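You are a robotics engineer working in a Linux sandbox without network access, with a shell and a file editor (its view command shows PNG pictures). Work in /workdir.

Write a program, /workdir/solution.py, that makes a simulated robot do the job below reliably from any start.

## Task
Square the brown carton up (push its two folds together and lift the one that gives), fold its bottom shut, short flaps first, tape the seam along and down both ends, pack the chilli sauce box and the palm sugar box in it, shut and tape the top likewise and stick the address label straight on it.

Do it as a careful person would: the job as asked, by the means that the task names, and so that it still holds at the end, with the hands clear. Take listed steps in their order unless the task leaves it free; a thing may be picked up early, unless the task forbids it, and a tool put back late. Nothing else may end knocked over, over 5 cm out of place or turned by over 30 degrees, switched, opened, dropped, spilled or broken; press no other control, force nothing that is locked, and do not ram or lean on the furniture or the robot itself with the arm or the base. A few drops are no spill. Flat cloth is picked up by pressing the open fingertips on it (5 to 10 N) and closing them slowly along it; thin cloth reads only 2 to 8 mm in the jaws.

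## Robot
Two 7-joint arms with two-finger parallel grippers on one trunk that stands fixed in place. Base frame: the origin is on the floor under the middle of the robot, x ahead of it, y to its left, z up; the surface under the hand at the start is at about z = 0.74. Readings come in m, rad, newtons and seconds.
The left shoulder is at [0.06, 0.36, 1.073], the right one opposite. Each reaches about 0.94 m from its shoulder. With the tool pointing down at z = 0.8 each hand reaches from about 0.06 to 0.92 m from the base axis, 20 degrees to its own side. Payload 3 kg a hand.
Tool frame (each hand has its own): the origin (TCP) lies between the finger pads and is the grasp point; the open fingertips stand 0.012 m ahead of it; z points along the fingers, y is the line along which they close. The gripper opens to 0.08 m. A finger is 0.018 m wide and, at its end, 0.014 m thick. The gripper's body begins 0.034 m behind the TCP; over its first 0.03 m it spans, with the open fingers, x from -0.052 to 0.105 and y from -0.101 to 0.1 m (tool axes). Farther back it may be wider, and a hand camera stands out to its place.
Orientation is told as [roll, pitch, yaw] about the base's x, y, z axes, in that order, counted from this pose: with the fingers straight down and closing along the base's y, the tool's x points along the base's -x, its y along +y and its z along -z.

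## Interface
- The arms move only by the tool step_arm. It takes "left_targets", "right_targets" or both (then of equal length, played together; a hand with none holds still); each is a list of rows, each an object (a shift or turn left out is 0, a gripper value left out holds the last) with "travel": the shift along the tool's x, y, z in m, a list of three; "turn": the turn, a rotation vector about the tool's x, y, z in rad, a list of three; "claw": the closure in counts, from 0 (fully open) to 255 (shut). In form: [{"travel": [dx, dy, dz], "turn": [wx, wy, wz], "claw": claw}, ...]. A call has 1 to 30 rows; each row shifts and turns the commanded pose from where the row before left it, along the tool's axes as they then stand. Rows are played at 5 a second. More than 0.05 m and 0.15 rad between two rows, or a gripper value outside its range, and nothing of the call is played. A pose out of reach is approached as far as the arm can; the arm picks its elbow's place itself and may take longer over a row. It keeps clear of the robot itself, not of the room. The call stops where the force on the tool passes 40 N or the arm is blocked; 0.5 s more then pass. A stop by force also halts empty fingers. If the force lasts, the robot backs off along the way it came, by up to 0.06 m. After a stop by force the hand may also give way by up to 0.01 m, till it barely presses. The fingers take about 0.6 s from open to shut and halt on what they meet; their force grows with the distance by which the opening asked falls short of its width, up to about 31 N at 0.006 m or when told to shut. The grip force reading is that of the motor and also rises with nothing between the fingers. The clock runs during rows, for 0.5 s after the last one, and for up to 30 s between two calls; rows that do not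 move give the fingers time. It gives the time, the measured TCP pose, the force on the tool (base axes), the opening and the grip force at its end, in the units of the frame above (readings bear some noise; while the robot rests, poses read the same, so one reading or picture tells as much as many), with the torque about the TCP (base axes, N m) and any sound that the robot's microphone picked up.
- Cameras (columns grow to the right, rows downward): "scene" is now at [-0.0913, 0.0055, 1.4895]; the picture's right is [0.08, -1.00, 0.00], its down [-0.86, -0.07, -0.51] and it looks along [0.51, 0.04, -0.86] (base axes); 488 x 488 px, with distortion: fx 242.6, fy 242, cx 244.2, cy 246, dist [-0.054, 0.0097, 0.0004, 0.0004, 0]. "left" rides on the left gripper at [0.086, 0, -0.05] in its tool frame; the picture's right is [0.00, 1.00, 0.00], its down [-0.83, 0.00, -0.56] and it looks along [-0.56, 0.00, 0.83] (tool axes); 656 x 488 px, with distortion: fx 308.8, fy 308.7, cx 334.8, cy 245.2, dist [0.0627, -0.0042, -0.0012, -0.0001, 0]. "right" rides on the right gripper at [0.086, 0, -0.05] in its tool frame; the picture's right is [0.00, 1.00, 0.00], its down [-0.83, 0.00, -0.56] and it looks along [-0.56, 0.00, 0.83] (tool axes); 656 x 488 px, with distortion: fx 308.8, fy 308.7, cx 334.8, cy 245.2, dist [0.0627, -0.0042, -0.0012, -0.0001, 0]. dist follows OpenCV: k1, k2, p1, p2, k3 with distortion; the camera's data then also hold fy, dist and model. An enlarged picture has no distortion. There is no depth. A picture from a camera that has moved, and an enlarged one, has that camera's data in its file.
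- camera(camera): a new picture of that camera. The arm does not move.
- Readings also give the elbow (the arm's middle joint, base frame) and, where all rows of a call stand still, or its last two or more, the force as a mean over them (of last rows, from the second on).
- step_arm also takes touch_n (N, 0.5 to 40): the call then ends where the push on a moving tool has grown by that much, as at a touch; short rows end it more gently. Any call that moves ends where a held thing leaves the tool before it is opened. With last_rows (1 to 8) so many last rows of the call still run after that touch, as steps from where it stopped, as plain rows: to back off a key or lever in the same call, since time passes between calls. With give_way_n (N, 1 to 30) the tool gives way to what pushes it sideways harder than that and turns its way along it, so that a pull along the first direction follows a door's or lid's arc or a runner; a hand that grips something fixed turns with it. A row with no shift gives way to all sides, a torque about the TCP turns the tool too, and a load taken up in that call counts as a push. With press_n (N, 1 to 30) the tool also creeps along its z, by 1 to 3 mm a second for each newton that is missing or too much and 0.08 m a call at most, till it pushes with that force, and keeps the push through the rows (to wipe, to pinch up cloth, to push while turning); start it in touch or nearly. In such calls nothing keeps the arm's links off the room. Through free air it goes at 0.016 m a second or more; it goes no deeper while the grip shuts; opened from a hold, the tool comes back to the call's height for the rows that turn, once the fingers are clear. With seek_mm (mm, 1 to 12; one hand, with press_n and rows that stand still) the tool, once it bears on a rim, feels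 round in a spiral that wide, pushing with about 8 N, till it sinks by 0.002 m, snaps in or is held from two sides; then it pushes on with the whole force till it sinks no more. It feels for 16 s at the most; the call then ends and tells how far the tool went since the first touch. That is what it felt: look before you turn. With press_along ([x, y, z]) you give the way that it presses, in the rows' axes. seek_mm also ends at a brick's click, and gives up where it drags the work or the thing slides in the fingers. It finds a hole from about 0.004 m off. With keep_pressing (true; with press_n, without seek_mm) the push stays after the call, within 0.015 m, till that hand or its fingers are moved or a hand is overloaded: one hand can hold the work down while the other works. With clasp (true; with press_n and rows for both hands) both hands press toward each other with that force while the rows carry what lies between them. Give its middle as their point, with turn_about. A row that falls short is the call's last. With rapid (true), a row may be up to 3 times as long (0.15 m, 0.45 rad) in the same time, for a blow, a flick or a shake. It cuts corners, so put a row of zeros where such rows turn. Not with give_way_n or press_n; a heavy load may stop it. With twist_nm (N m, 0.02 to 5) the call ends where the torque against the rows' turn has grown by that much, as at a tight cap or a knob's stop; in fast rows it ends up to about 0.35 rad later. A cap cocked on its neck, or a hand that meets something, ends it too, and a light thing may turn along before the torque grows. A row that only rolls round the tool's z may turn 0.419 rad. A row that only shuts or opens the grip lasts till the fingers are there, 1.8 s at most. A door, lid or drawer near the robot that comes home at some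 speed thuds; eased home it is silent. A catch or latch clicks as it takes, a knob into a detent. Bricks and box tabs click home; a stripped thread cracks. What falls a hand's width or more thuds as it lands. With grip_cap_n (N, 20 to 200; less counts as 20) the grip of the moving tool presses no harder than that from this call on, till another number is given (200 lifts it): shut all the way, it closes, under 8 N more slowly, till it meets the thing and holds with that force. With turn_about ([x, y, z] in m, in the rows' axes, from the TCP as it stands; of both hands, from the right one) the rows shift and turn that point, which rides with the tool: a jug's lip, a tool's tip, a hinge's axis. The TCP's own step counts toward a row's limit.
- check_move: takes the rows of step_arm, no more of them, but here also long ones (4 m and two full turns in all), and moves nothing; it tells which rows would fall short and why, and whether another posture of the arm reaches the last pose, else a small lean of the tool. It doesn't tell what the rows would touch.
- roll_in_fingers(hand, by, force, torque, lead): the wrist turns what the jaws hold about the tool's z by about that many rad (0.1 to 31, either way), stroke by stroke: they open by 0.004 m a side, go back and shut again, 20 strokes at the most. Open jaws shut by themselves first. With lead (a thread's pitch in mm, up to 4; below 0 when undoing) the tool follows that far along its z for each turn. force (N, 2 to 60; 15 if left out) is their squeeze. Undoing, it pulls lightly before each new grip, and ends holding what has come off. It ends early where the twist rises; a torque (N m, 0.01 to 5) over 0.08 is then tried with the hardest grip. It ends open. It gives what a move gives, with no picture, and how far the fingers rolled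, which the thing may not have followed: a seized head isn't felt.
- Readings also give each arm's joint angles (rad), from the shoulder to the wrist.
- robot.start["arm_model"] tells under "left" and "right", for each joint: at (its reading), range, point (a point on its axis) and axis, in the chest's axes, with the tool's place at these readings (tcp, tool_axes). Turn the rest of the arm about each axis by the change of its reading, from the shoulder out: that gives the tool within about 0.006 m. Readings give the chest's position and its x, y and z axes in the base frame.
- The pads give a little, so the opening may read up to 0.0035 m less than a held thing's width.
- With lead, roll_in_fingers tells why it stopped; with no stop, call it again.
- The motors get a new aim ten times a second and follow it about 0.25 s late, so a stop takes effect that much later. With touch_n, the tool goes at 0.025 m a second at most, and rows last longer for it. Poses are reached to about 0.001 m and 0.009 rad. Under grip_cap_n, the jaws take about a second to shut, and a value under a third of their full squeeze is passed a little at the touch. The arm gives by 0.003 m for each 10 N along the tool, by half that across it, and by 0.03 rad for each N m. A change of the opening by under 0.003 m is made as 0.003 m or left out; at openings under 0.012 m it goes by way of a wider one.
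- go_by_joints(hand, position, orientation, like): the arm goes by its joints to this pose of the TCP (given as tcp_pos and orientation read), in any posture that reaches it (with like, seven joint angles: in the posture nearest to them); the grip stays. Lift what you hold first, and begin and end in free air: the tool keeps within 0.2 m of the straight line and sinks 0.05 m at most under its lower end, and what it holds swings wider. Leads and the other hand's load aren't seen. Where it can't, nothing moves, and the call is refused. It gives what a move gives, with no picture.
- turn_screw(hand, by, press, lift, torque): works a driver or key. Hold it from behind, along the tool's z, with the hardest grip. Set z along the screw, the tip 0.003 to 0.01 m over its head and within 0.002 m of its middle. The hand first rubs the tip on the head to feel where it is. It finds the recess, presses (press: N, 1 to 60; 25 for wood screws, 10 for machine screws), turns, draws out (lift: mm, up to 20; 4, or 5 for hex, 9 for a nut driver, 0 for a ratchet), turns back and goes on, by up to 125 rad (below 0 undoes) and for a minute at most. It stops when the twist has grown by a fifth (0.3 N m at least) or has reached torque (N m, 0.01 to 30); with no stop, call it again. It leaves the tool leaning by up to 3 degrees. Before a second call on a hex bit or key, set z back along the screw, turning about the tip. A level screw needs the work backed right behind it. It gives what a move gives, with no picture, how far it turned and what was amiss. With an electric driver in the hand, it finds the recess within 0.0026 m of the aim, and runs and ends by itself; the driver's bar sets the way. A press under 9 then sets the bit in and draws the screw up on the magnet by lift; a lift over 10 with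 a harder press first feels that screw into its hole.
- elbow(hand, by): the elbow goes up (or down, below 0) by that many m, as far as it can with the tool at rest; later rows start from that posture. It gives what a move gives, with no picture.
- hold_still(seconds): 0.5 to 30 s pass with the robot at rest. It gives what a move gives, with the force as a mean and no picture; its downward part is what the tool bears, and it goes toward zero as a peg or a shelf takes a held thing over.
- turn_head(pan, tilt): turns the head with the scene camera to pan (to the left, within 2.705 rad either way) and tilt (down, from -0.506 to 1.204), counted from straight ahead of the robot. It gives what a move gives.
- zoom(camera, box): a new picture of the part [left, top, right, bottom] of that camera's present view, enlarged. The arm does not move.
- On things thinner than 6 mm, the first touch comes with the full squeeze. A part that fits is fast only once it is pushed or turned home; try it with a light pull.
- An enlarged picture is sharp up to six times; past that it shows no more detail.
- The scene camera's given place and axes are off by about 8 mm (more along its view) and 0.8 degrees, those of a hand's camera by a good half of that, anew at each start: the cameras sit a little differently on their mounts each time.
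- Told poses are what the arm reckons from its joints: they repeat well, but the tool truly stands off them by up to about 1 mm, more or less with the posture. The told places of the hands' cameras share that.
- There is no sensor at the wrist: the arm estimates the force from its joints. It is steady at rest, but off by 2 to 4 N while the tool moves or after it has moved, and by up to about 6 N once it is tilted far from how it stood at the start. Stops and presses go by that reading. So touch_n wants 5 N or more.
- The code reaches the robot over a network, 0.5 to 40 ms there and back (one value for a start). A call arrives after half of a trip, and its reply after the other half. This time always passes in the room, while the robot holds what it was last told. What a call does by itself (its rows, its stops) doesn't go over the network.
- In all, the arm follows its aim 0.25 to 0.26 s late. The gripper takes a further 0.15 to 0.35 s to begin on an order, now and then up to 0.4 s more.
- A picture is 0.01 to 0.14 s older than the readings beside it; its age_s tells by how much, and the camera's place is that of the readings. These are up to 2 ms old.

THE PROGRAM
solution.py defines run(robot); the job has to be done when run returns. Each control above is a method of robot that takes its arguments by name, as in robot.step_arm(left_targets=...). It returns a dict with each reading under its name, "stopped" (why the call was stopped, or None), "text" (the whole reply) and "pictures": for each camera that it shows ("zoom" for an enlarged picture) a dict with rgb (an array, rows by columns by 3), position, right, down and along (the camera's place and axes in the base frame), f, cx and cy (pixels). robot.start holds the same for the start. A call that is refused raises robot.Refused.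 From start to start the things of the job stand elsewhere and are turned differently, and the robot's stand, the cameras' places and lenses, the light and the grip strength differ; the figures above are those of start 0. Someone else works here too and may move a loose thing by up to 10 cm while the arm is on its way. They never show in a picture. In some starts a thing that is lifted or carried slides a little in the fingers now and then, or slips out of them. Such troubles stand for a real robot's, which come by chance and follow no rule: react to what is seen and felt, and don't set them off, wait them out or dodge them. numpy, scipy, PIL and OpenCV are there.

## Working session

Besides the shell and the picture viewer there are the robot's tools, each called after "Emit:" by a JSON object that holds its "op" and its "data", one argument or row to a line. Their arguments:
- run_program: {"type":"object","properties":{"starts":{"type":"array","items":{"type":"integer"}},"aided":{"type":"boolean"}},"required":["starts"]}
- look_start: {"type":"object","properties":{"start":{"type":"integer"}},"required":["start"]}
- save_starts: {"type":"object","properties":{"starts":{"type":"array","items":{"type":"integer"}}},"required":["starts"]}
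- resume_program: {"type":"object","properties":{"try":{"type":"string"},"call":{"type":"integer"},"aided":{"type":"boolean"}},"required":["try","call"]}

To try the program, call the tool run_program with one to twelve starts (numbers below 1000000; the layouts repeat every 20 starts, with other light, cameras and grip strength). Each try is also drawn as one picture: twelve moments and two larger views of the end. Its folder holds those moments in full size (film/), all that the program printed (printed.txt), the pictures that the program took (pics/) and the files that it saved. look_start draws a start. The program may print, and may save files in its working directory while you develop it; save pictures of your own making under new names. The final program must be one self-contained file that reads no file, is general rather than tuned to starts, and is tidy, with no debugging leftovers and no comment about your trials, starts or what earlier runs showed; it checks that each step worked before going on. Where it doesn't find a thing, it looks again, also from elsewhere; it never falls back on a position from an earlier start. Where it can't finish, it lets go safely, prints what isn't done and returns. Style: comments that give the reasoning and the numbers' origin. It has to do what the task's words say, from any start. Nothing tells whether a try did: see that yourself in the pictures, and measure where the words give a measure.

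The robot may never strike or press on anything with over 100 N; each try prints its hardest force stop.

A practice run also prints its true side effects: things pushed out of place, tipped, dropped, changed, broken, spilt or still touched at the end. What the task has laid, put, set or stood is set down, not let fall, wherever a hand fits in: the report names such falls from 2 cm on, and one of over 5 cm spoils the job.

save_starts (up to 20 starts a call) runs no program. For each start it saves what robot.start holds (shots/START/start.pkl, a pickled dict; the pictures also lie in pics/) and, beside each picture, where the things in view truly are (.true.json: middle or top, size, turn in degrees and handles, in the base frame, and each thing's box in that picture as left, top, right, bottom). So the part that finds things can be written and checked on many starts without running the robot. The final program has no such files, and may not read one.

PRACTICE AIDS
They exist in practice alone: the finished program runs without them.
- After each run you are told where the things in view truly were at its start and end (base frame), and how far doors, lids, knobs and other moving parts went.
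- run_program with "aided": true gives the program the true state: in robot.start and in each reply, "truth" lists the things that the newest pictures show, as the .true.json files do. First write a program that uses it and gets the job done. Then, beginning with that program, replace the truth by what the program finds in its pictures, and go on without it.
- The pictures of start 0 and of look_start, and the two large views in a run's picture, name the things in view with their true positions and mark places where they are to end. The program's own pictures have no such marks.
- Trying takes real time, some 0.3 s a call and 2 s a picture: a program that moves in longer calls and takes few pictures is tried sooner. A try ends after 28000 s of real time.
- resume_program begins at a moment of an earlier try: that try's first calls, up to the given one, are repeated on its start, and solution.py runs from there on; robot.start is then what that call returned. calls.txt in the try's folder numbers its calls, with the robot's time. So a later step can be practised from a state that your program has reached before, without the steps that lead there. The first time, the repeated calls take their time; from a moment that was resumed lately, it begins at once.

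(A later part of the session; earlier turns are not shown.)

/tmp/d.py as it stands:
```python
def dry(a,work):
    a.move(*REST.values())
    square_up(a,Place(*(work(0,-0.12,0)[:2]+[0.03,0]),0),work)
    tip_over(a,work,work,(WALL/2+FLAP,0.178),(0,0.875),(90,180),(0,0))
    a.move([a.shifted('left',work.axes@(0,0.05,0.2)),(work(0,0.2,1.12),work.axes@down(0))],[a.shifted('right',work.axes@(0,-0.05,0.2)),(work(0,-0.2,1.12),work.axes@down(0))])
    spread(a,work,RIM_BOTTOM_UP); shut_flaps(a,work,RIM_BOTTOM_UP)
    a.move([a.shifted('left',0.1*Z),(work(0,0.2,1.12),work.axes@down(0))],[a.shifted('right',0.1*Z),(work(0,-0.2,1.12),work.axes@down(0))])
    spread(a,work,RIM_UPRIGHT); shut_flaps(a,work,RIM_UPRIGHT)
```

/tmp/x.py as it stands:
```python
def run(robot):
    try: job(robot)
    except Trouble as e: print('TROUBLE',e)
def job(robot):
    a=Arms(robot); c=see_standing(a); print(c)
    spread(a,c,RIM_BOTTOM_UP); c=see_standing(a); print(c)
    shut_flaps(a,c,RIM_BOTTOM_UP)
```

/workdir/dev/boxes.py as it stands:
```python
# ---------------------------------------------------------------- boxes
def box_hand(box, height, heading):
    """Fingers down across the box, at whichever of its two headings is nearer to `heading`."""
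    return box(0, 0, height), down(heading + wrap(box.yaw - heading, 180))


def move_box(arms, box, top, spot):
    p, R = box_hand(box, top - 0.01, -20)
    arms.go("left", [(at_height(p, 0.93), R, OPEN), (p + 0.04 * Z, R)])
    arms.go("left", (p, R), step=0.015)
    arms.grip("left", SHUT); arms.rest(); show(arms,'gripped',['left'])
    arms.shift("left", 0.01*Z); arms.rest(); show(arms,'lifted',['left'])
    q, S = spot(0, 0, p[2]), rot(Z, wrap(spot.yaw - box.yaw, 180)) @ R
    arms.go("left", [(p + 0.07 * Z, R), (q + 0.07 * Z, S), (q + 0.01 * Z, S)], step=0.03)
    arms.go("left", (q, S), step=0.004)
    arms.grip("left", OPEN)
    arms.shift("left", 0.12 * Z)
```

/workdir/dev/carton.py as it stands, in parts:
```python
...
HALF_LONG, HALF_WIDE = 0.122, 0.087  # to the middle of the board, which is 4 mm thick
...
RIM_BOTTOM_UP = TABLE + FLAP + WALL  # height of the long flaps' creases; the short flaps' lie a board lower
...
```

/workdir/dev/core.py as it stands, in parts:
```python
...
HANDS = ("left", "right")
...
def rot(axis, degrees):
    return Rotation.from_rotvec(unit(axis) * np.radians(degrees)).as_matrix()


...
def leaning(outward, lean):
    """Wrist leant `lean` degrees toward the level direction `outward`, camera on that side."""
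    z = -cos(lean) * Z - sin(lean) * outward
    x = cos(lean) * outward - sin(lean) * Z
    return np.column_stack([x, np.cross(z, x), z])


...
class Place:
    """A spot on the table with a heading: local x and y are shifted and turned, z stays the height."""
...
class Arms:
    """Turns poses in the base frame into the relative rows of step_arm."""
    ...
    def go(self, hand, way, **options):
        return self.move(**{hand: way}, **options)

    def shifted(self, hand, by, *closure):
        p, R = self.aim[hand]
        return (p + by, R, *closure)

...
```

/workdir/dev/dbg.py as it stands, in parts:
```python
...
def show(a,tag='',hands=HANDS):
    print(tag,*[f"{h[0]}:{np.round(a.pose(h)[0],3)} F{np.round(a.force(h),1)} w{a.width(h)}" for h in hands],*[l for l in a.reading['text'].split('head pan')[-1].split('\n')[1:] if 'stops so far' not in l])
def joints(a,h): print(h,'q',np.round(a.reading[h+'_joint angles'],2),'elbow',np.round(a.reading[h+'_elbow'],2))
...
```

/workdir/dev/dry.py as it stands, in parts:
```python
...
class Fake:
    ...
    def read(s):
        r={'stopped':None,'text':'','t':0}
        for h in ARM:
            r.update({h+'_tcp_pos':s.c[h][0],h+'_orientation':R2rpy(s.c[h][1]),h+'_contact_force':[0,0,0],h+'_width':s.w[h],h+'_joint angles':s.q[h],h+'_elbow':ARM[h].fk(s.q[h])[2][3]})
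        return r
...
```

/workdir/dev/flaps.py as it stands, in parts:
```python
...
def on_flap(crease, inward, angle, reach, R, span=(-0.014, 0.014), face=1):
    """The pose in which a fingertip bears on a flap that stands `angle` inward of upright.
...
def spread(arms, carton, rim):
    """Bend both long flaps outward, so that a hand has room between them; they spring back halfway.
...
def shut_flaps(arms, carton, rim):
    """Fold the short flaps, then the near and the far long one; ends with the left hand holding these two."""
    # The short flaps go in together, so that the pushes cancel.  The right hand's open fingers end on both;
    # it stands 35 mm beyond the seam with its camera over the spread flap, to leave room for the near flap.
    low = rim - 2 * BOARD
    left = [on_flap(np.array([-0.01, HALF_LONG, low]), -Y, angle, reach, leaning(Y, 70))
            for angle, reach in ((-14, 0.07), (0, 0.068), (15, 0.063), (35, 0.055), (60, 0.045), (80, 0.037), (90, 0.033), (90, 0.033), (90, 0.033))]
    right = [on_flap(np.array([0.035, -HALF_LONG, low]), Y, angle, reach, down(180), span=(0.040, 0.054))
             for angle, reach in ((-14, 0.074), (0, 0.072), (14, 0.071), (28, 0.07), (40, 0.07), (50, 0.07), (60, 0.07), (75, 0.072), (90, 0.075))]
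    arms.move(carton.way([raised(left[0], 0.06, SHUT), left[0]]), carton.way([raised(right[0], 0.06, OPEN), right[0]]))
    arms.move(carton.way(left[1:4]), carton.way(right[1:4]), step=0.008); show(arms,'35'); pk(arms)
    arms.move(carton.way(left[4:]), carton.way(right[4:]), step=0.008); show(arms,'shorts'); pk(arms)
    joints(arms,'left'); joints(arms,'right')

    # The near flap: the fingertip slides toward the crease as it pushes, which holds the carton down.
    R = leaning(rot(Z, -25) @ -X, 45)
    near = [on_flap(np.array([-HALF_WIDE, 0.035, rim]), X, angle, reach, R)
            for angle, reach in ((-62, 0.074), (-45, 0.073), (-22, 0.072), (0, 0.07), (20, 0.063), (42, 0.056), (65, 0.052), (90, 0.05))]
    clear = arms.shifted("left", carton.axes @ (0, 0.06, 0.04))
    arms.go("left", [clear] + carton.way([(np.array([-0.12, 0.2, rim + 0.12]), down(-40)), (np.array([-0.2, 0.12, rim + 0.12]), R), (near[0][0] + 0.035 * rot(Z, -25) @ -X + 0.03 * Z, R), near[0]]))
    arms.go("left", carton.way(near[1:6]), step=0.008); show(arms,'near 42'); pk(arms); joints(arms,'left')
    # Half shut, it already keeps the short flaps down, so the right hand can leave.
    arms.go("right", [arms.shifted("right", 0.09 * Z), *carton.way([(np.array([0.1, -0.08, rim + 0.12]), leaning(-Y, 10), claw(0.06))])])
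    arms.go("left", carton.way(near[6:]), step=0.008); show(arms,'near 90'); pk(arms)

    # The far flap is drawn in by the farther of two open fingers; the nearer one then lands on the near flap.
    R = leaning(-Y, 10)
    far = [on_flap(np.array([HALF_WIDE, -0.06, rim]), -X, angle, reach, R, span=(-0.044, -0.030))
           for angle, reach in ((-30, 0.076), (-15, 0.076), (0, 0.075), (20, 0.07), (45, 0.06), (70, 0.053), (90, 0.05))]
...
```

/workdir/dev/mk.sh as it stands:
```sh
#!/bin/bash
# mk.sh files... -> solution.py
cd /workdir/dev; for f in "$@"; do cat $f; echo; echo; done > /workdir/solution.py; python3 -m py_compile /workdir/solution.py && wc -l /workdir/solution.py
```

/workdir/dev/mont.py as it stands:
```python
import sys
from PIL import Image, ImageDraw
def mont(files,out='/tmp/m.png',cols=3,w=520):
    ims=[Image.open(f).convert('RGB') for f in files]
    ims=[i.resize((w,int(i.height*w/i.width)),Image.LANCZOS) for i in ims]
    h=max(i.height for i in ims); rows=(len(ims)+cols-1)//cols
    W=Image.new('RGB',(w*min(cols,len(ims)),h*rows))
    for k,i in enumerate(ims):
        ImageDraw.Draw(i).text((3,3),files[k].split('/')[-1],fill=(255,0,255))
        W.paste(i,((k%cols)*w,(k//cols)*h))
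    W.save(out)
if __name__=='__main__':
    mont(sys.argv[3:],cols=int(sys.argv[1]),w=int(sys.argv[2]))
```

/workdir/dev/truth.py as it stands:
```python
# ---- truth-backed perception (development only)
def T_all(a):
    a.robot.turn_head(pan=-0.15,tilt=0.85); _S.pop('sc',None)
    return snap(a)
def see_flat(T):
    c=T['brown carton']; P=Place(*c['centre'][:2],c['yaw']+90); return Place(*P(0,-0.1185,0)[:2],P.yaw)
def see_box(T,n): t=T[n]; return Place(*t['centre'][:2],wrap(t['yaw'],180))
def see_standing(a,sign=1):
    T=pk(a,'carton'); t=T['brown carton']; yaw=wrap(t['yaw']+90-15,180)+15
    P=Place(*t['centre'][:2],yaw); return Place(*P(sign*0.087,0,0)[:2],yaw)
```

View /workdir/start0/pics/000_scene.png

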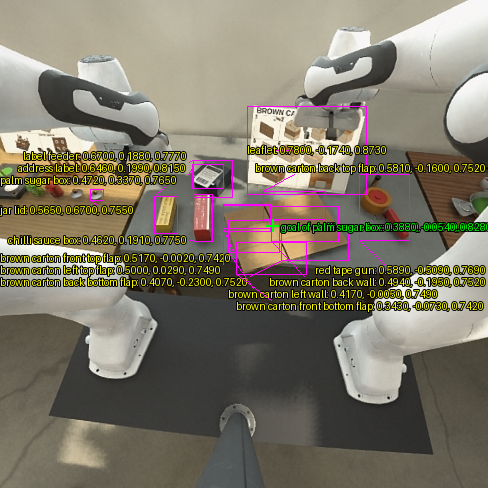

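```bash
cd /workdir; cat dev/base.py | head -80; cat dev/e3.py; ls runs/041_start21 runs/041_start21/pics; cat runs/041_start21/printed.txt; cat runs/041_start21/calls.txt | tail -30
```

```text
import numpy as np, cv2
from scipy.spatial.transform import Rotation as Rot
R0=np.diag([-1.,1.,-1.])
X,Y,Z=np.eye(3)
rad=np.radians
def rpy2R(o): return Rot.from_euler('xyz',o).as_matrix()@R0
def R2rpy(R): return Rot.from_matrix(R@R0.T).as_euler('xyz')
def rot(axis,deg): return Rot.from_rotvec(np.array(axis,float)/np.linalg.norm(axis)*rad(deg)).as_matrix()
def unit(v): return np.array(v,float)/np.linalg.norm(v)
def tool(z,x):
    z=unit(z); x=unit(np.array(x,float)-z*(z@x)); return np.c_[x,np.cross(z,x),z]
def down(yaw): return rot(Z,yaw)@R0
class B:
    def __init__(s,robot):
        s.r=robot; s.last=robot.start; s.cmd={}
        for h in('left','right'): s.sync(h)
    def meas(s,h): return (np.array(s.last[h+'_tcp_pos']),rpy2R(s.last[h+'_orientation']))
    def sync(s,h): s.cmd[h]=s.meas(h)
    def force(s,h): return np.array(s.last[h+'_contact_force'])
    def move(s,left=None,right=None,v=0.04,w=0.14,**k):
        """left/right: list of (p,R[,claw]) of equal length"""
        ways={h:(x if isinstance(x,list) else [x]) for h,x in(('left',left),('right',right)) if x is not None}
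        rows={h:[] for h in ways}; poses={h:[] for h in ways}; cur={h:s.cmd[h] for h in ways}
        for i in range(len(next(iter(ways.values())))):
            n=1;seg={}
            for h in ways:
                p,R=ways[h][i][:2]; p=cur[h][0] if p is None else np.array(p,float); R=cur[h][1] if R is None else R
                d=p-cur[h][0]; rv=Rot.from_matrix(cur[h][1].T@R).as_rotvec(); seg[h]=(d,rv,p,R)
                n=max(n,int(np.ceil(max(np.linalg.norm(d)/v,np.linalg.norm(rv)/w)-1e-6)))
            for h,(d,rv,p,R) in seg.items():
                for j in range(n):
                    Ri=cur[h][1]@Rot.from_rotvec(rv*j/n).as_matrix()
                    row={'travel':(Ri.T@d/n).tolist(),'turn':(rv/n).tolist()}
                    if len(ways[h][i])>2 and j==0: row['claw']=int(ways[h][i][2])
                    rows[h].append(row); poses[h].append((cur[h][0]+d*(j+1)/n,Ri@Rot.from_rotvec(rv/n).as_matrix()))
                cur[h]=(p,R)
        N=len(next(iter(rows.values())))
        for i in range(0,N,30):
            s.last=s.r.step_arm(**{h+'_targets':rows[h][i:i+30] for h in ways},**k)
            for h in ways:
                s.cmd[h]=poses[h][min(i+30,N)-1]
                e=s.meas(h)[0]-s.cmd[h][0]; a=Rot.from_matrix(s.meas(h)[1].T@s.cmd[h][1]).magnitude()
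                f=np.linalg.norm(s.force(h))
                if 'press_n' in k or 'give_way_n' in k: s.sync(h)
                elif np.linalg.norm(e)>0.004+0.0006*f or a>0.04+0.004*f:
                    print('OFF',h,np.round(e,4),round(a,3),s.last['text'].split('head pan')[1].split('\n',1)[1:])
                    s.sync(h)
            if s.last['stopped']:
                print('STOP',s.last['stopped'])
                for h in ways: s.sync(h)
                return False
        return True
    def go(s,h,p=None,R=None,claw=None,**k):
        return s.move(**{h:(p,R) if claw is None else (p,R,claw)},**k)
    def by(s,h,d,**k): return s.go(h,s.cmd[h][0]+d,**k)
    def grip(s,h,claw,**k):
        s.last=s.r.step_arm(**{h+'_targets':[{'claw':int(claw)}]},**k); return s.last[h+'_width']
    def show(s,tag='',hands=('left','right')):
        print(tag,'t%.0f'%s.last['t'],*[f"{h[0]}: {np.round(s.last[h+'_tcp_pos'],3)} F{s.last[h+'_contact_force']} w{s.last[h+'_width']}" for h in hands])
    def snap(s,P=None,half=70,cam='scene',name=None):
        if P is None: r=s.r.camera(camera=cam); pic=r['pictures'][cam]
        else:
            if cam=='scene' and getattr(s,'sc',None) is not None: base=s.sc
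            else:
                base=s.r.camera(camera=cam)['pictures'][cam]
                if cam=='scene': s.sc=base
            u,v=project(base,P)[0]; H,W=base['rgb'].shape[:2]
            u=np.clip(u,half,W-half); v=np.clip(v,half,H-half)
            r=s.r.zoom(camera=cam,box=[int(u-half),int(v-half),int(u+half),int(v+half)]); pic=r['pictures']['zoom']
        s.truth={t['name']:t for t in r.get('truth',[])}
        return pic
    def angles(s):
        return ' '.join('%s=%.0f'%(''.join(w[:2] for w in n.split()[2:]),t['now']) for n,t in sorted(s.truth.items()) if 'now' in t and 'carton' in n)
CAM_P=np.array([0.086,0,-0.05]); CAM_A=np.array([-0.56,0,0.83])/np.hypot(.56,.83); CAM_D=np.array([-0.83,0,-0.56])/np.hypot(.56,.83)
def look_pose(target,direction,dist,right):
    a=np.array(direction,float);a/=np.linalg.norm(a)
    r=np.array(right,float); r-=a*(r@a); r/=np.linalg.norm(r)
    d=np.cross(a,r)
    R=np.c_[r,d,a]@np.c_[[0,1,0],CAM_D,CAM_A].T
    return np.array(target)-a*dist-R@CAM_P,R
G=np.array([0.695,-0.485,0.769]); GY=22
GRIP=np.array([-0.042,-0.017,0]); ROLLER=np.array([0.1415,-0.0495,0])
def gun_R(beta): return rot(Y,-beta)@tool(Y,Z)
def in_tool(p): d=p-GRIP; return np.array([-d[0],d[1],-d[2]])
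def gun_pose(P,beta): R=gun_R(beta); return (P-R@in_tool(ROLLER),R)
def gk(b,tag='',P=None,half=70):
    p,R=b.meas('right')
    b.snap(p+R@in_tool(np.array([0.05,0,0])) if P is None else P,half); T=b.truth
    g=T.get('red tape gun'); s=''
    if g: 
        s='gun centre in tool %s (nominal %s)'%(np.round(R.T@(g['centre']-p),3),np.round(in_tool(np.zeros(3)),3))
        if 'handles' in g: s+=' handle %s'%np.round(R.T@(g['handles'][0]-p),3)
    print(tag,s,'F',b.last['right_contact_force'],'T',b.last['right_ft_torque'],'w',b.last['right_width'],b.last['right_finger_force'],[n for n in T if 'tape' in n and n!='red tape gun'])
def take_gun(b):
    p=G+rot(Z,GY)@GRIP; R=down(GY)
    b.go('right',np.r_[p[:2],1.0],R,64)
    b.go('right',p+0.05*Z); b.go('right',p,v=0.015)
    b.grip('right',255); b.r.hold_still(seconds=0.5); gk(b,'gripped')
    b.by('right',0.04*Z,v=0.005); gk(b,'lifted')
    b.last=b.r.hold_still(seconds=3); gk(b,'held')
    b.by('right',0.2*Z,v=0.02); gk(b,'high')
def pivot_way(G,yaw,end):
    """lying -> upright, far end on the table until 55 deg"""
    r0=G+rot(Z,yaw)@ROLLER; out=[]
    tip=in_tool(ROLLER+np.array([0.012,0,-0.029]))
    for k in np.linspace(0,1,10)[1:]:
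        pitch=90*k; R=rot(Z,yaw+(-90-yaw)*min(1,1.25*k))@rot(Y,pitch)@down(0)
        P=r0+(end-r0)*k; p=P-R@in_tool(ROLLER)
        p[2]=0.741+max(0,pitch-55)/35*0.04-(R@tip)[2]; out.append((p,R))
    return out
def take_gun2(b):
    p=G+rot(Z,GY)@GRIP; R=down(GY)
    b.go('right',np.r_[p[:2],1.0],R,64)
    b.go('right',p+0.05*Z); b.go('right',p,v=0.015)
    b.grip('right',255); gk(b,'gripped')
    ok=b.move(right=pivot_way(G,GY,np.array([0.68,-0.42,0.78])),v=0.03); gk(b,'up')
    return ok
def F(b,h='right'): return np.round(b.force(h),1)
def st(b,tag):
    b.last=b.r.hold_still(seconds=0.5)
    p,R=b.meas('right'); P=p+R@in_tool(ROLLER)
    print(tag,np.round(P,4),'F',F(b),b.last['right_width'],*[l for l in b.last['text'].split('head pan')[1].split('\n')[1:] if 'stops so far' not in l])
def where(b,z):
    pk(b,'where'); T=b.truth; t=T['brown carton']; Q=rot(Z,(t['yaw']+90)%180-90)
    c=np.array(t['centre'])-0.087*Q@Y; c[2]=z; return c,Q
def look(b,c):
    b.by('left',0.04*Z,v=0.01)
    b.by('left',0.15*Y+0.03*Z)
    b.go('left',*look_pose(c+0.12*X,[-0.4,-1,-0.5],0.25,[1,0,0]),claw=0); b.snap(cam='left'); b.snap(c+0.10*X-0.02*Z,100,'left')
runs/041_start21:
calls.txt
film
film.png
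pics
printed.txt
solution.py

runs/041_start21/pics:
060_scene.json
060_scene.png
061_zoom.json
061_zoom.png
065_zoom.json
065_zoom.png
067_zoom.json
067_zoom.png
071_zoom.json
071_zoom.png
073_zoom.json
073_zoom.png
carton lewa=90 [0.445, -0.103, 0.876] -75.0 90
(0.5290, -0.0805, 15.0 deg)
out l:[ 0.38  -0.115  0.946] F[ 3.4 -0.7  3.6] w0.0 r:[ 0.677 -0.045  0.945] F[-0.7 -1.1  3.6] w0.0
 babo=-88 frbo=-88 lewa=88 [0.449, -0.101, 0.876] -75.0 90
carton babo=-43 frbo=-43 lewa=88 [0.449, -0.102, 0.876] -75.0 90
(0.5330, -0.0795, 15.0 deg)
35 l:[0.495 0.021 0.976] F[-1.1  3.7  5.6] w0.0 r:[ 0.58  -0.119  1.   ] F[ 1.3 -3.4  2.2] w0.0799
 babo=-43 frbo=-43 lebo=35 lewa=90 ribo=26 [0.448, -0.1, 0.876] -74.0 90
shorts l:[0.495 0.014 0.938] F[-2.2  0.7  1.7] w0.0 r:[ 0.568 -0.07   0.939] F[ 0.5 -2.5  6.5] w0.0797
 babo=-43 frbo=-43 lebo=89 lewa=90 ribo=89 [0.447, -0.097, 0.876] -73.0 90
left q [-0.76  1.08  1.06  2.49 -0.89 -0.44 -0.59] elbow [0.33 0.51 1.19]
right q [ 0.28  0.28  0.24  2.08 -0.1   0.8  -2.81] elbow [ 0.21 -0.3   1.35]
TROUBLE the left arm fell short of its aim
31 40.9 s step_arm
32 40.9 s zoom
33 43.0 s step_arm
34 43.1 s zoom
35 44.8 s step_arm
36 46.1 s step_arm
37 48.1 s step_arm
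38 48.1 s zoom
39 51.7 s step_arm
40 53.3 s step_arm
41 54.6 s step_arm
42 58.4 s step_arm
43 58.4 s zoom
44 60.1 s step_arm
45 62.0 s step_arm
46 62.1 s zoom
47 66.6 s step_arm
48 66.6 s camera
49 66.7 s zoom
50 71.0 s step_arm
51 74.8 s step_arm
52 74.8 s zoom
53 76.9 s step_arm
54 76.9 s zoom
55 79.3 s step_arm
56 81.6 s step_arm
57 81.6 s zoom
58 84.8 s step_arm
59 84.8 s zoom
60 86.2 s step_arm
```

```bash
cd /workdir/dev; sed -i 's/leaning(Y, 70))/leaning(Y, 58))/' flaps.py; ./mk.sh core.py dbg.py truth.py boxes.py carton.py flaps.py gun.py /tmp/x.py /tmp/d.py; python3 dry.py "(0.53,-0.08,15)" "(0.53,-0.16,15)"
```

```text
454 /workdir/solution.py
(0.53, -0.08, 15)
   shut_flaps:387 left err 0.029 margin 0.00 (q7) gap 0.23 q [-1.1  0.3  2.2  2.7 -1.6  0.9  2.1]
   shut_flaps:404 left err 0.124 margin 0.00 (q3) gap 0.18 q [-2.3 -0.2  2.9  2.5 -0.4 -0.1  0.3]
(0.53, -0.16, 15)
   shut_flaps:388 left err 0.000 margin 0.39 (q7) gap 0.15 q [-1.  -0.3  2.   2.2 -0.9  0.4  1.7]/workdir/dev/dry.py:38: UserWarning: Gimbal lock detected. Setting third angle to zero since it is not possible to uniquely determine all angles.
  return s.read()
/workdir/dev/dry.py:38: UserWarning: Gimbal lock detected. Setting third angle to zero since it is not possible to uniquely determine all angles.
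  return s.read()
```

Emit:
{"op": "resume_program", "data": {
  "try": "040_start21",
  "call": 47,
  "aided": true
}}

```text
start 21: the program ran to its end; ended at 93 s after 14 calls; force stops 0; side effects: kit carton left bottom is still touched; kit carton right bottom is still touched; kit carton front bottom is still touched; picture: runs/042_start21/film.png
truly, at the start (base frame, m): brown carton middle [0.568, -0.043, 0.742], turned -82.0 degrees; chilli sauce box middle [0.486, 0.154, 0.775], turned 1.0 degrees; brown carton inside top [0.524, -0.049, 0.828], turned -82.0 degrees; palm sugar box middle [0.529, 0.325, 0.765], turned 56.0 degrees; address label middle [0.673, 0.227, 0.815], turned -98.0 degrees; label feeder middle [0.699, 0.223, 0.777], turned -98.0 degrees; brown carton back wall middle [0.592, -0.211, 0.752], turned to 178.0 degrees (shut 90.0, open 0.0); brown carton back top flap middle [0.685, -0.198, 0.752], turned to 0.0 degrees (shut 90.0, open 0.0); brown carton front top flap middle [0.661, -0.029, 0.742], turned to 0.0 degrees (shut 90.0, open 0.0); brown carton left wall middle [0.564, -0.008, 0.749], turned to 2.0 degrees (shut 90.0, open 0.0); brown carton left top flap middle [0.653, 0.005, 0.749], turned to 0.0 degrees (shut 90.0, open 0.0); brown carton back bottom flap middle [0.499, -0.224, 0.752], turned to 0.0 degrees (shut 90.0, open 0.0); leaflet middle [0.899, -0.094, 0.873], turned -103.0 degrees; brown carton front bottom flap middle [0.476, -0.056, 0.742], turned to 0.0 degrees (shut 90.0, open 0.0); brown carton left bottom flap middle [0.474, -0.02, 0.749], turned to 0.0 degrees (shut 90.0, open 0.0); jar lid middle [0.615, 0.67, 0.755], turned -90.0 degrees
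truly, at the end (base frame, m): brown carton middle [0.447, -0.096, 0.877], turned -74.0 degrees; chilli sauce box middle [0.52, 0.426, 0.775], turned 0.0 degrees; brown carton inside top [0.531, -0.072, 0.921], turned -74.0 degrees; palm sugar box middle [0.529, 0.325, 0.765], turned 56.0 degrees; address label middle [0.673, 0.227, 0.815], turned -98.0 degrees; brown carton front bottom flap middle [0.454, -0.095, 0.97], turned to 8.5 degrees (shut 90.0, open 0.0); brown carton right bottom flap middle [0.552, -0.147, 0.924], turned to 88.7 degrees (shut 90.0, open 0.0); brown carton back wall middle [0.614, -0.046, 0.876], turned to 89.4 degrees (shut 90.0, open 0.0); brown carton back bottom flap middle [0.642, -0.038, 0.958], turned to -43.4 degrees (shut 90.0, open 0.0); brown carton left bottom flap middle [0.509, 0.004, 0.924], turned to 88.9 degrees (shut 90.0, open 0.0); brown carton right wall middle [0.565, -0.188, 0.877], turned to 90.6 degrees (shut 90.0, open 0.0); brown carton left wall middle [0.497, 0.046, 0.877], turned to 90.6 degrees (shut 90.0, open 0.0); brown carton back top flap middle [0.612, -0.046, 0.783], turned to 1.5 degrees (shut 90.0, open 0.0); brown carton right top flap middle [0.564, -0.188, 0.787], turned to 0.0 degrees (shut 90.0, open 0.0); brown carton front top flap middle [0.448, -0.096, 0.783], turned to 0.5 degrees (shut 90.0, open 0.0); brown carton left top flap middle [0.497, 0.046, 0.787], turned to 0.0 degrees (shut 90.0, open 0.0)
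truly, parts that move: brown carton back wall turns from 90 (shut) to 0 (open) degrees: 178 at the start, 88.6 to 178 on the way, 89.4 at the end; brown carton back top flap turns from 90 (shut) to 0 (open) degrees: 0 at the start, 0 to 1.5 on the way, 1.5 at the end; brown carton front top flap turns from 90 (shut) to 0 (open) degrees: 0 at the start, 0 to 1.1 on the way, 0.5 at the end; brown carton left wall turns from 90 (shut) to 0 (open) degrees: 2 at the start, 2 to 91.4 on the way, 90.6 at the end; brown carton left top flap turns from 90 (shut) to 0 (open) degrees: 0 at the start, 0 to 0 on the way, 0 at the end; brown carton back bottom flap turns from 90 (shut) to 0 (open) degrees: 0 at the start, -88.6 to 0 on the way, -43.4 at the end; brown carton front bottom flap turns from 90 (shut) to 0 (open) degrees: 0 at the start, -87.7 to 8.5 on the way, 8.5 at the end; brown carton left bottom flap turns from 90 (shut) to 0 (open) degrees: 0 at the start, 0 to 88.9 on the way, 88.9 at the end
carton lewa=90 [0.445, -0.103, 0.876] -75.0 90
(0.5290, -0.0805, 15.0 deg)
out l:[ 0.38  -0.115  0.946] F[ 3.6 -1.1  3.9] w0.0 r:[ 0.676 -0.044  0.945] F[-0.7 -1.4  4.1] w0.0
 babo=-89 frbo=-88 lewa=89 [0.448, -0.103, 0.876] -76.0 90
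carton babo=-44 frbo=-43 lewa=89 [0.448, -0.103, 0.876] -76.0 90
(0.5324, -0.0820, 14.0 deg)
35 l:[0.496 0.016 0.978] F[1.3 3.3 7.3] w0.0 r:[ 0.579 -0.123  1.001] F[ 1.7 -3.   1.8] w0.0799
 babo=-44 frbo=-43 lebo=36 lewa=91 ribo=23 [0.447, -0.103, 0.876] -75.0 90
shorts l:[0.497 0.011 0.94 ] F[-3.   0.2  2.6] w0.0 r:[ 0.567 -0.074  0.939] F[ 1.1 -2.7  6.4] w0.0799
 babo=-44 frbo=-43 lebo=89 lewa=90 ribo=88 [0.447, -0.097, 0.876] -74.0 90
left q [-0.76  0.9   1.15  2.51 -0.7  -0.26 -0.59] elbow [0.31 0.49 1.24]
right q [ 0.29  0.27  0.23  2.08 -0.09  0.79 -2.81] elbow [ 0.21 -0.3   1.36]
TROUBLE the left arm fell short of its aim
```

```bash
cd /workdir; cat runs/042_start21/calls.txt | tail -5; ls runs/042_start21/film; rm -f /tmp/m.png; python3 dev/mont.py 2 700 runs/042_start21/film/$(ls runs/042_start21/film | tail -2 | head -1) runs/042_start21/film/$(ls runs/042_start21/film | tail -1)
```

```text
57 81.5 s zoom
58 84.6 s step_arm
59 84.7 s zoom
60 89.6 s step_arm
61 92.9 s step_arm
00_62s.png
01_62s.png
02_67s.png
03_67s.png
04_75s.png
05_75s.png
06_81s.png
07_81s.png
08_90s.png
09_90s.png
10_93s.png
11_93s.png
```

View /workdir/runs/042_start21/film.png

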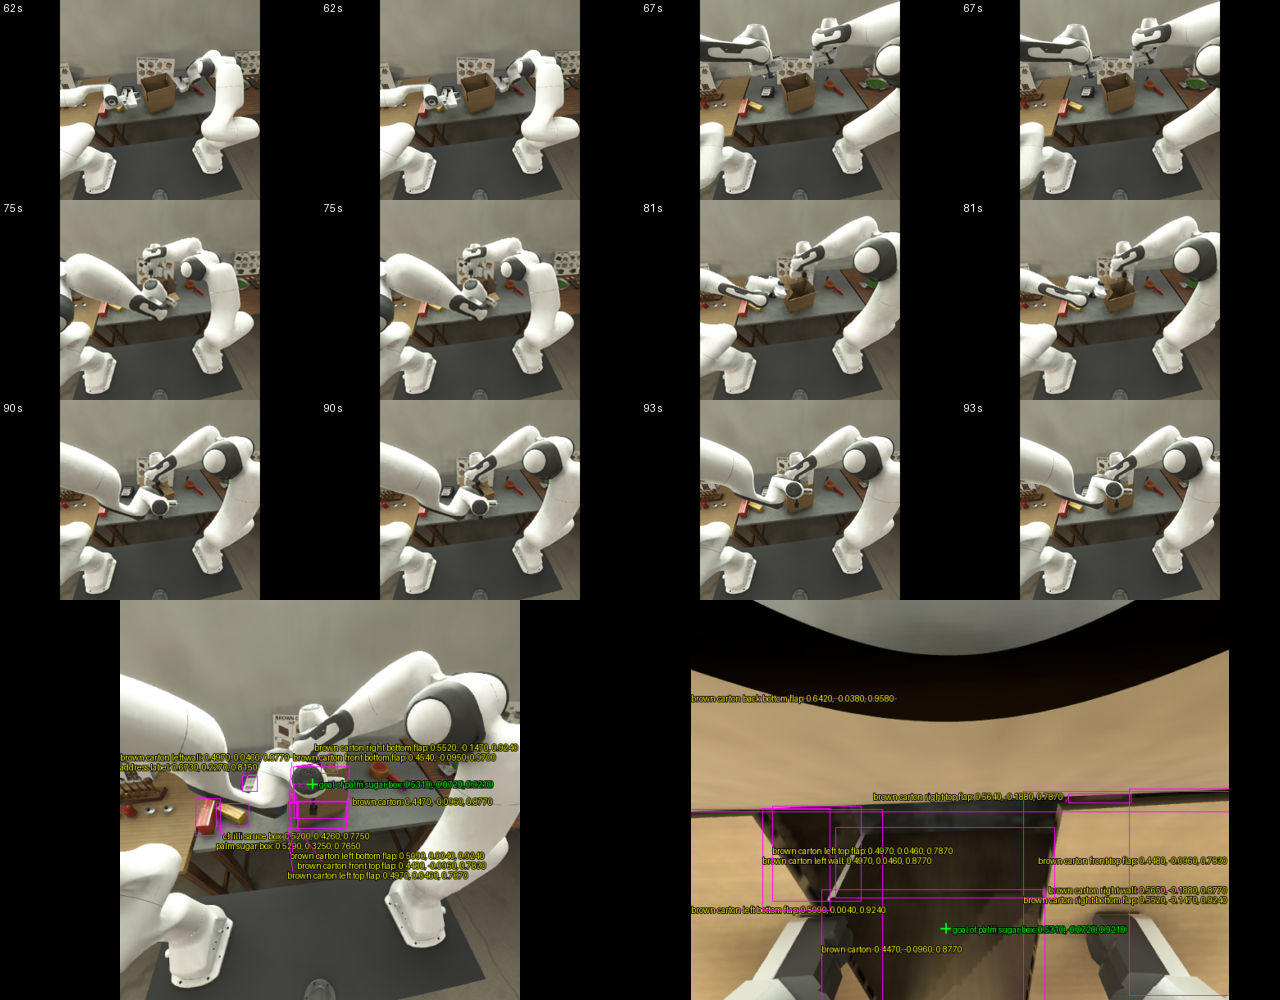

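```bash
cd /workdir/dev; cat > /tmp/r.py <<'EOF'
def run(robot):
    a=Arms(robot)
    try: job(a)
    except Trouble as e:
        import traceback
        print('TROUBLE',e,[f.lineno for f in traceback.extract_tb(e.__traceback__)]); show(a); joints(a,'left'); joints(a,'right')
EOF
cat > /tmp/x.py <<'EOF'
def job(a):
    c=see_standing(a); print(c)
    spread(a,c,RIM_BOTTOM_UP); c=see_standing(a); print(c)
    shut_flaps(a,c,RIM_BOTTOM_UP)
EOF
cat > /tmp/y.py <<'EOF'
def job(a):
    show(a); joints(a,'left'); joints(a,'right'); print(a.reading['text'][-900:])
EOF
./mk.sh core.py dbg.py truth.py /tmp/r.py /tmp/y.py
```

```text
227 /workdir/solution.py
```

Emit:
{"op": "resume_program", "data": {
  "try": "042_start21",
  "call": 61
}}

```text
start 21: the program ran to its end; ended at 93 s after 0 calls; force stops 0; side effects: kit carton left bottom is still touched; kit carton right bottom is still touched; kit carton front bottom is still touched; picture: runs/043_start21/film.png
truly, at the start (base frame, m): brown carton middle [0.568, -0.043, 0.742], turned -82.0 degrees; chilli sauce box middle [0.486, 0.154, 0.775], turned 1.0 degrees; brown carton inside top [0.524, -0.049, 0.828], turned -82.0 degrees; palm sugar box middle [0.529, 0.325, 0.765], turned 56.0 degrees; address label middle [0.673, 0.227, 0.815], turned -98.0 degrees; label feeder middle [0.699, 0.223, 0.777], turned -98.0 degrees; brown carton back wall middle [0.592, -0.211, 0.752], turned to 178.0 degrees (shut 90.0, open 0.0); brown carton back top flap middle [0.685, -0.198, 0.752], turned to 0.0 degrees (shut 90.0, open 0.0); brown carton front top flap middle [0.661, -0.029, 0.742], turned to 0.0 degrees (shut 90.0, open 0.0); brown carton left wall middle [0.564, -0.008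, 0.749], turned to 2.0 degrees (shut 90.0, open 0.0); brown carton left top flap middle [0.653, 0.005, 0.749], turned to 0.0 degrees (shut 90.0, open 0.0); brown carton back bottom flap middle [0.499, -0.224, 0.752], turned to 0.0 degrees (shut 90.0, open 0.0); leaflet middle [0.899, -0.094, 0.873], turned -103.0 degrees; brown carton front bottom flap middle [0.476, -0.056, 0.742], turned to 0.0 degrees (shut 90.0, open 0.0); brown carton left bottom flap middle [0.474, -0.02, 0.749], turned to 0.0 degrees (shut 90.0, open 0.0); jar lid middle [0.615, 0.67, 0.755], turned -90.0 degrees
truly, at the end (base frame, m): brown carton middle [0.447, -0.096, 0.877], turned -74.0 degrees; chilli sauce box middle [0.52, 0.426, 0.775], turned 0.0 degrees; brown carton inside top [0.531, -0.072, 0.921], turned -74.0 degrees; palm sugar box middle [0.529, 0.325, 0.765], turned 56.0 degrees; address label middle [0.673, 0.227, 0.815], turned -98.0 degrees; brown carton front bottom flap middle [0.454, -0.095, 0.97], turned to 8.5 degrees (shut 90.0, open 0.0); brown carton right bottom flap middle [0.552, -0.147, 0.924], turned to 88.7 degrees (shut 90.0, open 0.0); brown carton back wall middle [0.614, -0.046, 0.876], turned to 89.4 degrees (shut 90.0, open 0.0); brown carton back bottom flap middle [0.642, -0.038, 0.958], turned to -43.4 degrees (shut 90.0, open 0.0); brown carton left bottom flap middle [0.509, 0.004, 0.924], turned to 88.9 degrees (shut 90.0, open 0.0); brown carton right wall middle [0.565, -0.188, 0.877], turned to 90.6 degrees (shut 90.0, open 0.0); brown carton left wall middle [0.497, 0.046, 0.877], turned to 90.6 degrees (shut 90.0, open 0.0); brown carton back top flap middle [0.612, -0.046, 0.783], turned to 1.5 degrees (shut 90.0, open 0.0); brown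 carton right top flap middle [0.564, -0.188, 0.787], turned to 0.0 degrees (shut 90.0, open 0.0); brown carton front top flap middle [0.448, -0.096, 0.783], turned to 0.5 degrees (shut 90.0, open 0.0); brown carton left top flap middle [0.497, 0.046, 0.787], turned to 0.0 degrees (shut 90.0, open 0.0)
truly, parts that move: brown carton back wall turns from 90 (shut) to 0 (open) degrees: 178 at the start, 88.6 to 178 on the way, 89.4 at the end; brown carton back top flap turns from 90 (shut) to 0 (open) degrees: 0 at the start, 0 to 1.5 on the way, 1.5 at the end; brown carton front top flap turns from 90 (shut) to 0 (open) degrees: 0 at the start, 0 to 1.1 on the way, 0.5 at the end; brown carton left wall turns from 90 (shut) to 0 (open) degrees: 2 at the start, 2 to 91.4 on the way, 90.6 at the end; brown carton left top flap turns from 90 (shut) to 0 (open) degrees: 0 at the start, 0 to 0 on the way, 0 at the end; brown carton back bottom flap turns from 90 (shut) to 0 (open) degrees: 0 at the start, -88.6 to 0 on the way, -43.4 at the end; brown carton front bottom flap turns from 90 (shut) to 0 (open) degrees: 0 at the start, -87.7 to 8.5 on the way, 8.5 at the end; brown carton left bottom flap turns from 90 (shut) to 0 (open) degrees: 0 at the start, 0 to 88.9 on the way, 88.9 at the end
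 l:[ 0.429 -0.068  1.003] F[-1.9 -2.7 -2.2] w0.0 r:[ 0.568 -0.073  0.939] F[ 1.6 -0.3  5.1] w0.0799
left q [-1.37 -0.02  2.26  2.36 -1.34  0.46  1.86] elbow [0.11 0.29 1.39]
right q [ 0.29  0.27  0.24  2.08 -0.09  0.79 -2.81] elbow [ 0.21 -0.3   1.36]
 [-0.003, -0.782, -0.192]
left_contact_force: [-1.9, -2.7, -2.2]
left_ft_torque: [0.09, -0.01, 0.31]
left_width: 0.0
left_finger_force: 18.1
left_joint angles: [-1.37, -0.023, 2.255, 2.363, -1.339, 0.463, 1.857]
left_elbow: [0.1108, 0.289, 1.388]
left hand out of reach, approached as far as the arm can: row 14 (row 14: the arm would meet the other arm; short by 0.006 m and 0.0 rad)
right_tcp_pos: [0.5675, -0.0727, 0.9389]
right_orientation: [0.0, 0.004, -2.899]
right_contact_force: [1.6, -0.3, 5.1]
right_ft_torque: [0.11, 0.38, -0.02]
right_width: 0.0799
right_finger_force: 0.1
right_joint angles: [0.286, 0.274, 0.236, 2.08, -0.091, 0.792, -2.808]
right_elbow: [0.211, -0.2959, 1.355]
left joints allow a turn about the tool's z of: [0.524, -0.175]
chest position: [-0.0003, -0.0002, 1.0731]
chest axes: [[1.0, 0.0, 0.0001], [0.0, 1.0, 0.0], [-0.0001, 0.0, 1.0]]
head pan, tilt: [-0.15, 0.85]
```

```bash
cd /workdir/dev; cat >> dbg.py <<'EOF'
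def chk(a,left=None,right=None):
    K={}
    for h,way in zip(HANDS,(left,right)):
        if way is None: continue
        p,R=a.aim[h]; rows=[]
        for w in way:
            rows.append({'travel':(R.T@(w[0]-p)).tolist(),'turn':Rotation.from_matrix(R.T@w[1]).as_rotvec().tolist()}); p,R=w[:2]
        K[h+'_targets']=rows
    return a.robot.check_move(**K)['text']
EOF
cat > /tmp/y.py <<'EOF'
def job(a):
    carton=Place(0.531,-0.073,16); rim=RIM_BOTTOM_UP
    for lean,az,roll,y in ((45,-25,0,0.035),(45,-45,0,0.06),(35,-45,0,0.06),(35,-45,20,0.06),(25,-45,20,0.06),(35,-65,0,0.06),(35,-65,30,0.06),(45,-65,0,0.06),(35,-45,0,0.08),(20,-45,0,0.08)):
        R = leaning(rot(Z, az) @ -X, lean)@rot(Z,-roll)
        near = [on_flap(np.array([-HALF_WIDE, y, rim]), X, angle, reach, R)
            for angle, reach in ((-62, 0.074), (-45, 0.073), (-22, 0.072), (0, 0.07), (20, 0.063), (30,0.06),(42, 0.056), (55,0.054),(65, 0.052), (90, 0.05))]
        clear = a.shifted("left", carton.axes @ (0, 0.06, 0.04))
        print(lean,az,roll,y,np.round(R[:,0],2),chk(a,[clear]+carton.way([(np.array([-0.2, 0.12, rim + 0.12]), R)]+near))[:260])
EOF
./mk.sh core.py dbg.py truth.py carton.py flaps.py /tmp/r.py /tmp/y.py
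```

```text
416 /workdir/solution.py
```

Emit:
{"op": "resume_program", "data": {
  "try": "042_start21",
  "call": 59
}}

```text
start 21: the program ran to its end; ended at 85 s after 10 calls; force stops 0; side effects: kit carton left bottom is still touched; kit carton right bottom is still touched; picture: runs/044_start21/film.png
truly, at the start (base frame, m): brown carton middle [0.568, -0.043, 0.742], turned -82.0 degrees; chilli sauce box middle [0.486, 0.154, 0.775], turned 1.0 degrees; brown carton inside top [0.524, -0.049, 0.828], turned -82.0 degrees; palm sugar box middle [0.529, 0.325, 0.765], turned 56.0 degrees; address label middle [0.673, 0.227, 0.815], turned -98.0 degrees; label feeder middle [0.699, 0.223, 0.777], turned -98.0 degrees; brown carton back wall middle [0.592, -0.211, 0.752], turned to 178.0 degrees (shut 90.0, open 0.0); brown carton back top flap middle [0.685, -0.198, 0.752], turned to 0.0 degrees (shut 90.0, open 0.0); brown carton front top flap middle [0.661, -0.029, 0.742], turned to 0.0 degrees (shut 90.0, open 0.0); brown carton left wall middle [0.564, -0.008, 0.749], turned to 2.0 degrees (shut 90.0, open 0.0); brown carton left top flap middle [0.653, 0.005, 0.749], turned to 0.0 degrees (shut 90.0, open 0.0); brown carton back bottom flap middle [0.499, -0.224, 0.752], turned to 0.0 degrees (shut 90.0, open 0.0); leaflet middle [0.899, -0.094, 0.873], turned -103.0 degrees; brown carton front bottom flap middle [0.476, -0.056, 0.742], turned to 0.0 degrees (shut 90.0, open 0.0); brown carton left bottom flap middle [0.474, -0.02, 0.749], turned to 0.0 degrees (shut 90.0, open 0.0); jar lid middle [0.615, 0.67, 0.755], turned -90.0 degrees
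truly, at the end (base frame, m): brown carton middle [0.447, -0.097, 0.876], turned -74.0 degrees; chilli sauce box middle [0.52, 0.426, 0.775], turned 0.0 degrees; brown carton inside top [0.53, -0.073, 0.921], turned -74.0 degrees; palm sugar box middle [0.529, 0.325, 0.765], turned 56.0 degrees; brown carton left bottom flap middle [0.509, 0.004, 0.924], turned to 88.8 degrees (shut 90.0, open 0.0); brown carton left wall middle [0.497, 0.045, 0.876], turned to 90.4 degrees (shut 90.0, open 0.0); brown carton right bottom flap middle [0.551, -0.148, 0.925], turned to 88.2 degrees (shut 90.0, open 0.0); brown carton back wall middle [0.613, -0.048, 0.876], turned to 89.6 degrees (shut 90.0, open 0.0); brown carton back bottom flap middle [0.642, -0.039, 0.958], turned to -43.5 degrees (shut 90.0, open 0.0); brown carton right wall middle [0.563, -0.189, 0.876], turned to 90.4 degrees (shut 90.0, open 0.0); brown carton front bottom flap middle [0.418, -0.105, 0.959], turned to -43.0 degrees (shut 90.0, open 0.0); brown carton left top flap middle [0.497, 0.045, 0.787], turned to 0.0 degrees (shut 90.0, open 0.0); brown carton back top flap middle [0.612, -0.048, 0.783], turned to 1.0 degrees (shut 90.0, open 0.0); brown carton right top flap middle [0.563, -0.189, 0.787], turned to 0.0 degrees (shut 90.0, open 0.0); brown carton front top flap middle [0.447, -0.096, 0.783], turned to 1.1 degrees (shut 90.0, open 0.0); label feeder middle [0.699, 0.223, 0.777], turned -98.0 degrees
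truly, parts that move: brown carton back wall turns from 90 (shut) to 0 (open) degrees: 178 at the start, 88.6 to 178 on the way, 89.6 at the end; brown carton back top flap turns from 90 (shut) to 0 (open) degrees: 0 at the start, 0 to 1 on the way, 1 at the end; brown carton front top flap turns from 90 (shut) to 0 (open) degrees: 0 at the start, 0 to 1.1 on the way, 1.1 at the end; brown carton left wall turns from 90 (shut) to 0 (open) degrees: 2 at the start, 2 to 91.4 on the way, 90.4 at the end; brown carton left top flap turns from 90 (shut) to 0 (open) degrees: 0 at the start, 0 to 0 on the way, 0 at the end; brown carton back bottom flap turns from 90 (shut) to 0 (open) degrees: 0 at the start, -88.6 to 0 on the way, -43.5 at the end; brown carton front bottom flap turns from 90 (shut) to 0 (open) degrees: 0 at the start, -87.7 to 0 on the way, -43 at the end; brown carton left bottom flap turns from 90 (shut) to 0 (open) degrees: 0 at the start, 0 to 88.8 on the way, 88.8 at the end
45 -25 0 0.035 [-0.64  0.3  -0.71] left hand would fall short: row 7 (row 7: the arm would meet the other arm; short by 0.003 m and 0.0 rad; another posture of the arm reaches the last pose)
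45 -45 0 0.06 [-0.5   0.5  -0.71] left hand would fall short: row 2 (row 2: joint 3, 6 at its end (1 is at the shoulder); short by 0.018 m and 0.07 rad; another posture of the arm reaches the last pose)
35 -45 0 0.06 [-0.58  0.58 -0.57] left hand would fall short: row 7, 8, 9, 10 (row 7: the arm would meet the other arm; short by 0.014 m and 0.0 rad; another posture of the arm reaches the last pose)
35 -45 20 0.06 [-0.79  0.3  -0.54] left hand would fall short: row 7, 8 (row 7: the arm would meet the other arm; short by 0.022 m and 0.0 rad; another posture of the arm reaches the last pose)
25 -45 20 0.06 [-0.84  0.36 -0.4 ] left hand would fall short: row 6, 7, 8, 9, 10, 11, 12 (row 6: the arm would meet the other arm; short by 0.017 m and 0.0 rad; no clear posture reaches the last pose from here; it does with the tool turned by [-0.244, 0.035, -0.105] rad about the base axes)
35 -65 0 0.06 [-0.35  0.74 -0.57] left hand would fall short: row 7, 8 (row 7: the arm would meet the other arm; short by 0.006 m and 0.0 rad; another posture of the arm reaches the last pose)
35 -65 30 0.06 [-0.75  0.43 -0.5 ] left hand would fall short: row 7, 12 (row 7: the arm would meet the other arm; short by 0.014 m and 0.0 rad; another posture of the arm reaches the last pose)
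45 -65 0 0.06 [-0.3   0.64 -0.71] every row is in reach
35 -45 0 0.08 [-0.58  0.58 -0.57] every row is in reach
20 -45 0 0.08 [-0.66  0.66 -0.34] left hand would fall short: row 6, 7, 8, 9, 10, 11, 12 (row 6: the arm would meet the other arm; short by 0.007 m and 0.0 rad; no clear posture reaches the last pose from here; it does with the tool turned by [-0.209, 0.122, -0.087] rad about the base axes)
```

```bash
cd /workdir; cat runs/044_start21/printed.txt
```

```text
45 -25 0 0.035 [-0.64  0.3  -0.71] left hand would fall short: row 7 (row 7: the arm would meet the other arm; short by 0.003 m and 0.0 rad; another posture of the arm reaches the last pose)
45 -45 0 0.06 [-0.5   0.5  -0.71] left hand would fall short: row 2 (row 2: joint 3, 6 at its end (1 is at the shoulder); short by 0.018 m and 0.07 rad; another posture of the arm reaches the last pose)
35 -45 0 0.06 [-0.58  0.58 -0.57] left hand would fall short: row 7, 8, 9, 10 (row 7: the arm would meet the other arm; short by 0.014 m and 0.0 rad; another posture of the arm reaches the last pose)
35 -45 20 0.06 [-0.79  0.3  -0.54] left hand would fall short: row 7, 8 (row 7: the arm would meet the other arm; short by 0.022 m and 0.0 rad; another posture of the arm reaches the last pose)
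25 -45 20 0.06 [-0.84  0.36 -0.4 ] left hand would fall short: row 6, 7, 8, 9, 10, 11, 12 (row 6: the arm would meet the other arm; short by 0.017 m and 0.0 rad; no clear posture reaches the last pose from here; it does with the tool turned by [-0.244, 0.035, -0.105] rad about the base axes)
35 -65 0 0.06 [-0.35  0.74 -0.57] left hand would fall short: row 7, 8 (row 7: the arm would meet the other arm; short by 0.006 m and 0.0 rad; another posture of the arm reaches the last pose)
35 -65 30 0.06 [-0.75  0.43 -0.5 ] left hand would fall short: row 7, 12 (row 7: the arm would meet the other arm; short by 0.014 m and 0.0 rad; another posture of the arm reaches the last pose)
45 -65 0 0.06 [-0.3   0.64 -0.71] every row is in reach
35 -45 0 0.08 [-0.58  0.58 -0.57] every row is in reach
20 -45 0 0.08 [-0.66  0.66 -0.34] left hand would fall short: row 6, 7, 8, 9, 10, 11, 12 (row 6: the arm would meet the other arm; short by 0.007 m and 0.0 rad; no clear posture reaches the last pose from here; it does with the tool turned by [-0.209, 0.122, -0.087] rad about the base axes)
```

```bash
cd /workdir/dev; python3 - <<'EOF'
s=open('flaps.py').read()
old=s[s.index("    R = leaning(rot(Z, -25) @ -X, 45)\n"):s.index("    arms.go(\"left\", carton.way(near[1:6])")]
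new='''    near = [on_flap(np.array([-HALF_WIDE, y, rim]), X, angle, reach, leaning(rot(Z, swing) @ -X, 45))
            for angle, reach, y, swing in ((-62, 0.074, 0.07, -65), (-45, 0.073, 0.07, -65), (-22, 0.072, 0.07, -65), (0, 0.07, 0.07, -65),
                                           (20, 0.063, 0.07, -65), (42, 0.056, 0.07, -65), (65, 0.052, 0.07, -55), (90, 0.05, 0.07, -45))]
    R = near[0][1]
    clear = arms.shifted("left", carton.axes @ (0, 0.06, 0.04))
    arms.go("left", [clear] + carton.way([(np.array([-0.19, 0.16, rim + 0.1]), R), (near[0][0] + (-0.025, 0.015, 0.02), R), near[0]]))
'''
s=s.replace(old,new)
open('flaps.py','w').write(s)
EOF
./mk.sh core.py dbg.py truth.py boxes.py carton.py flaps.py gun.py /tmp/r.py /tmp/x.py
```

```text
459 /workdir/solution.py
```

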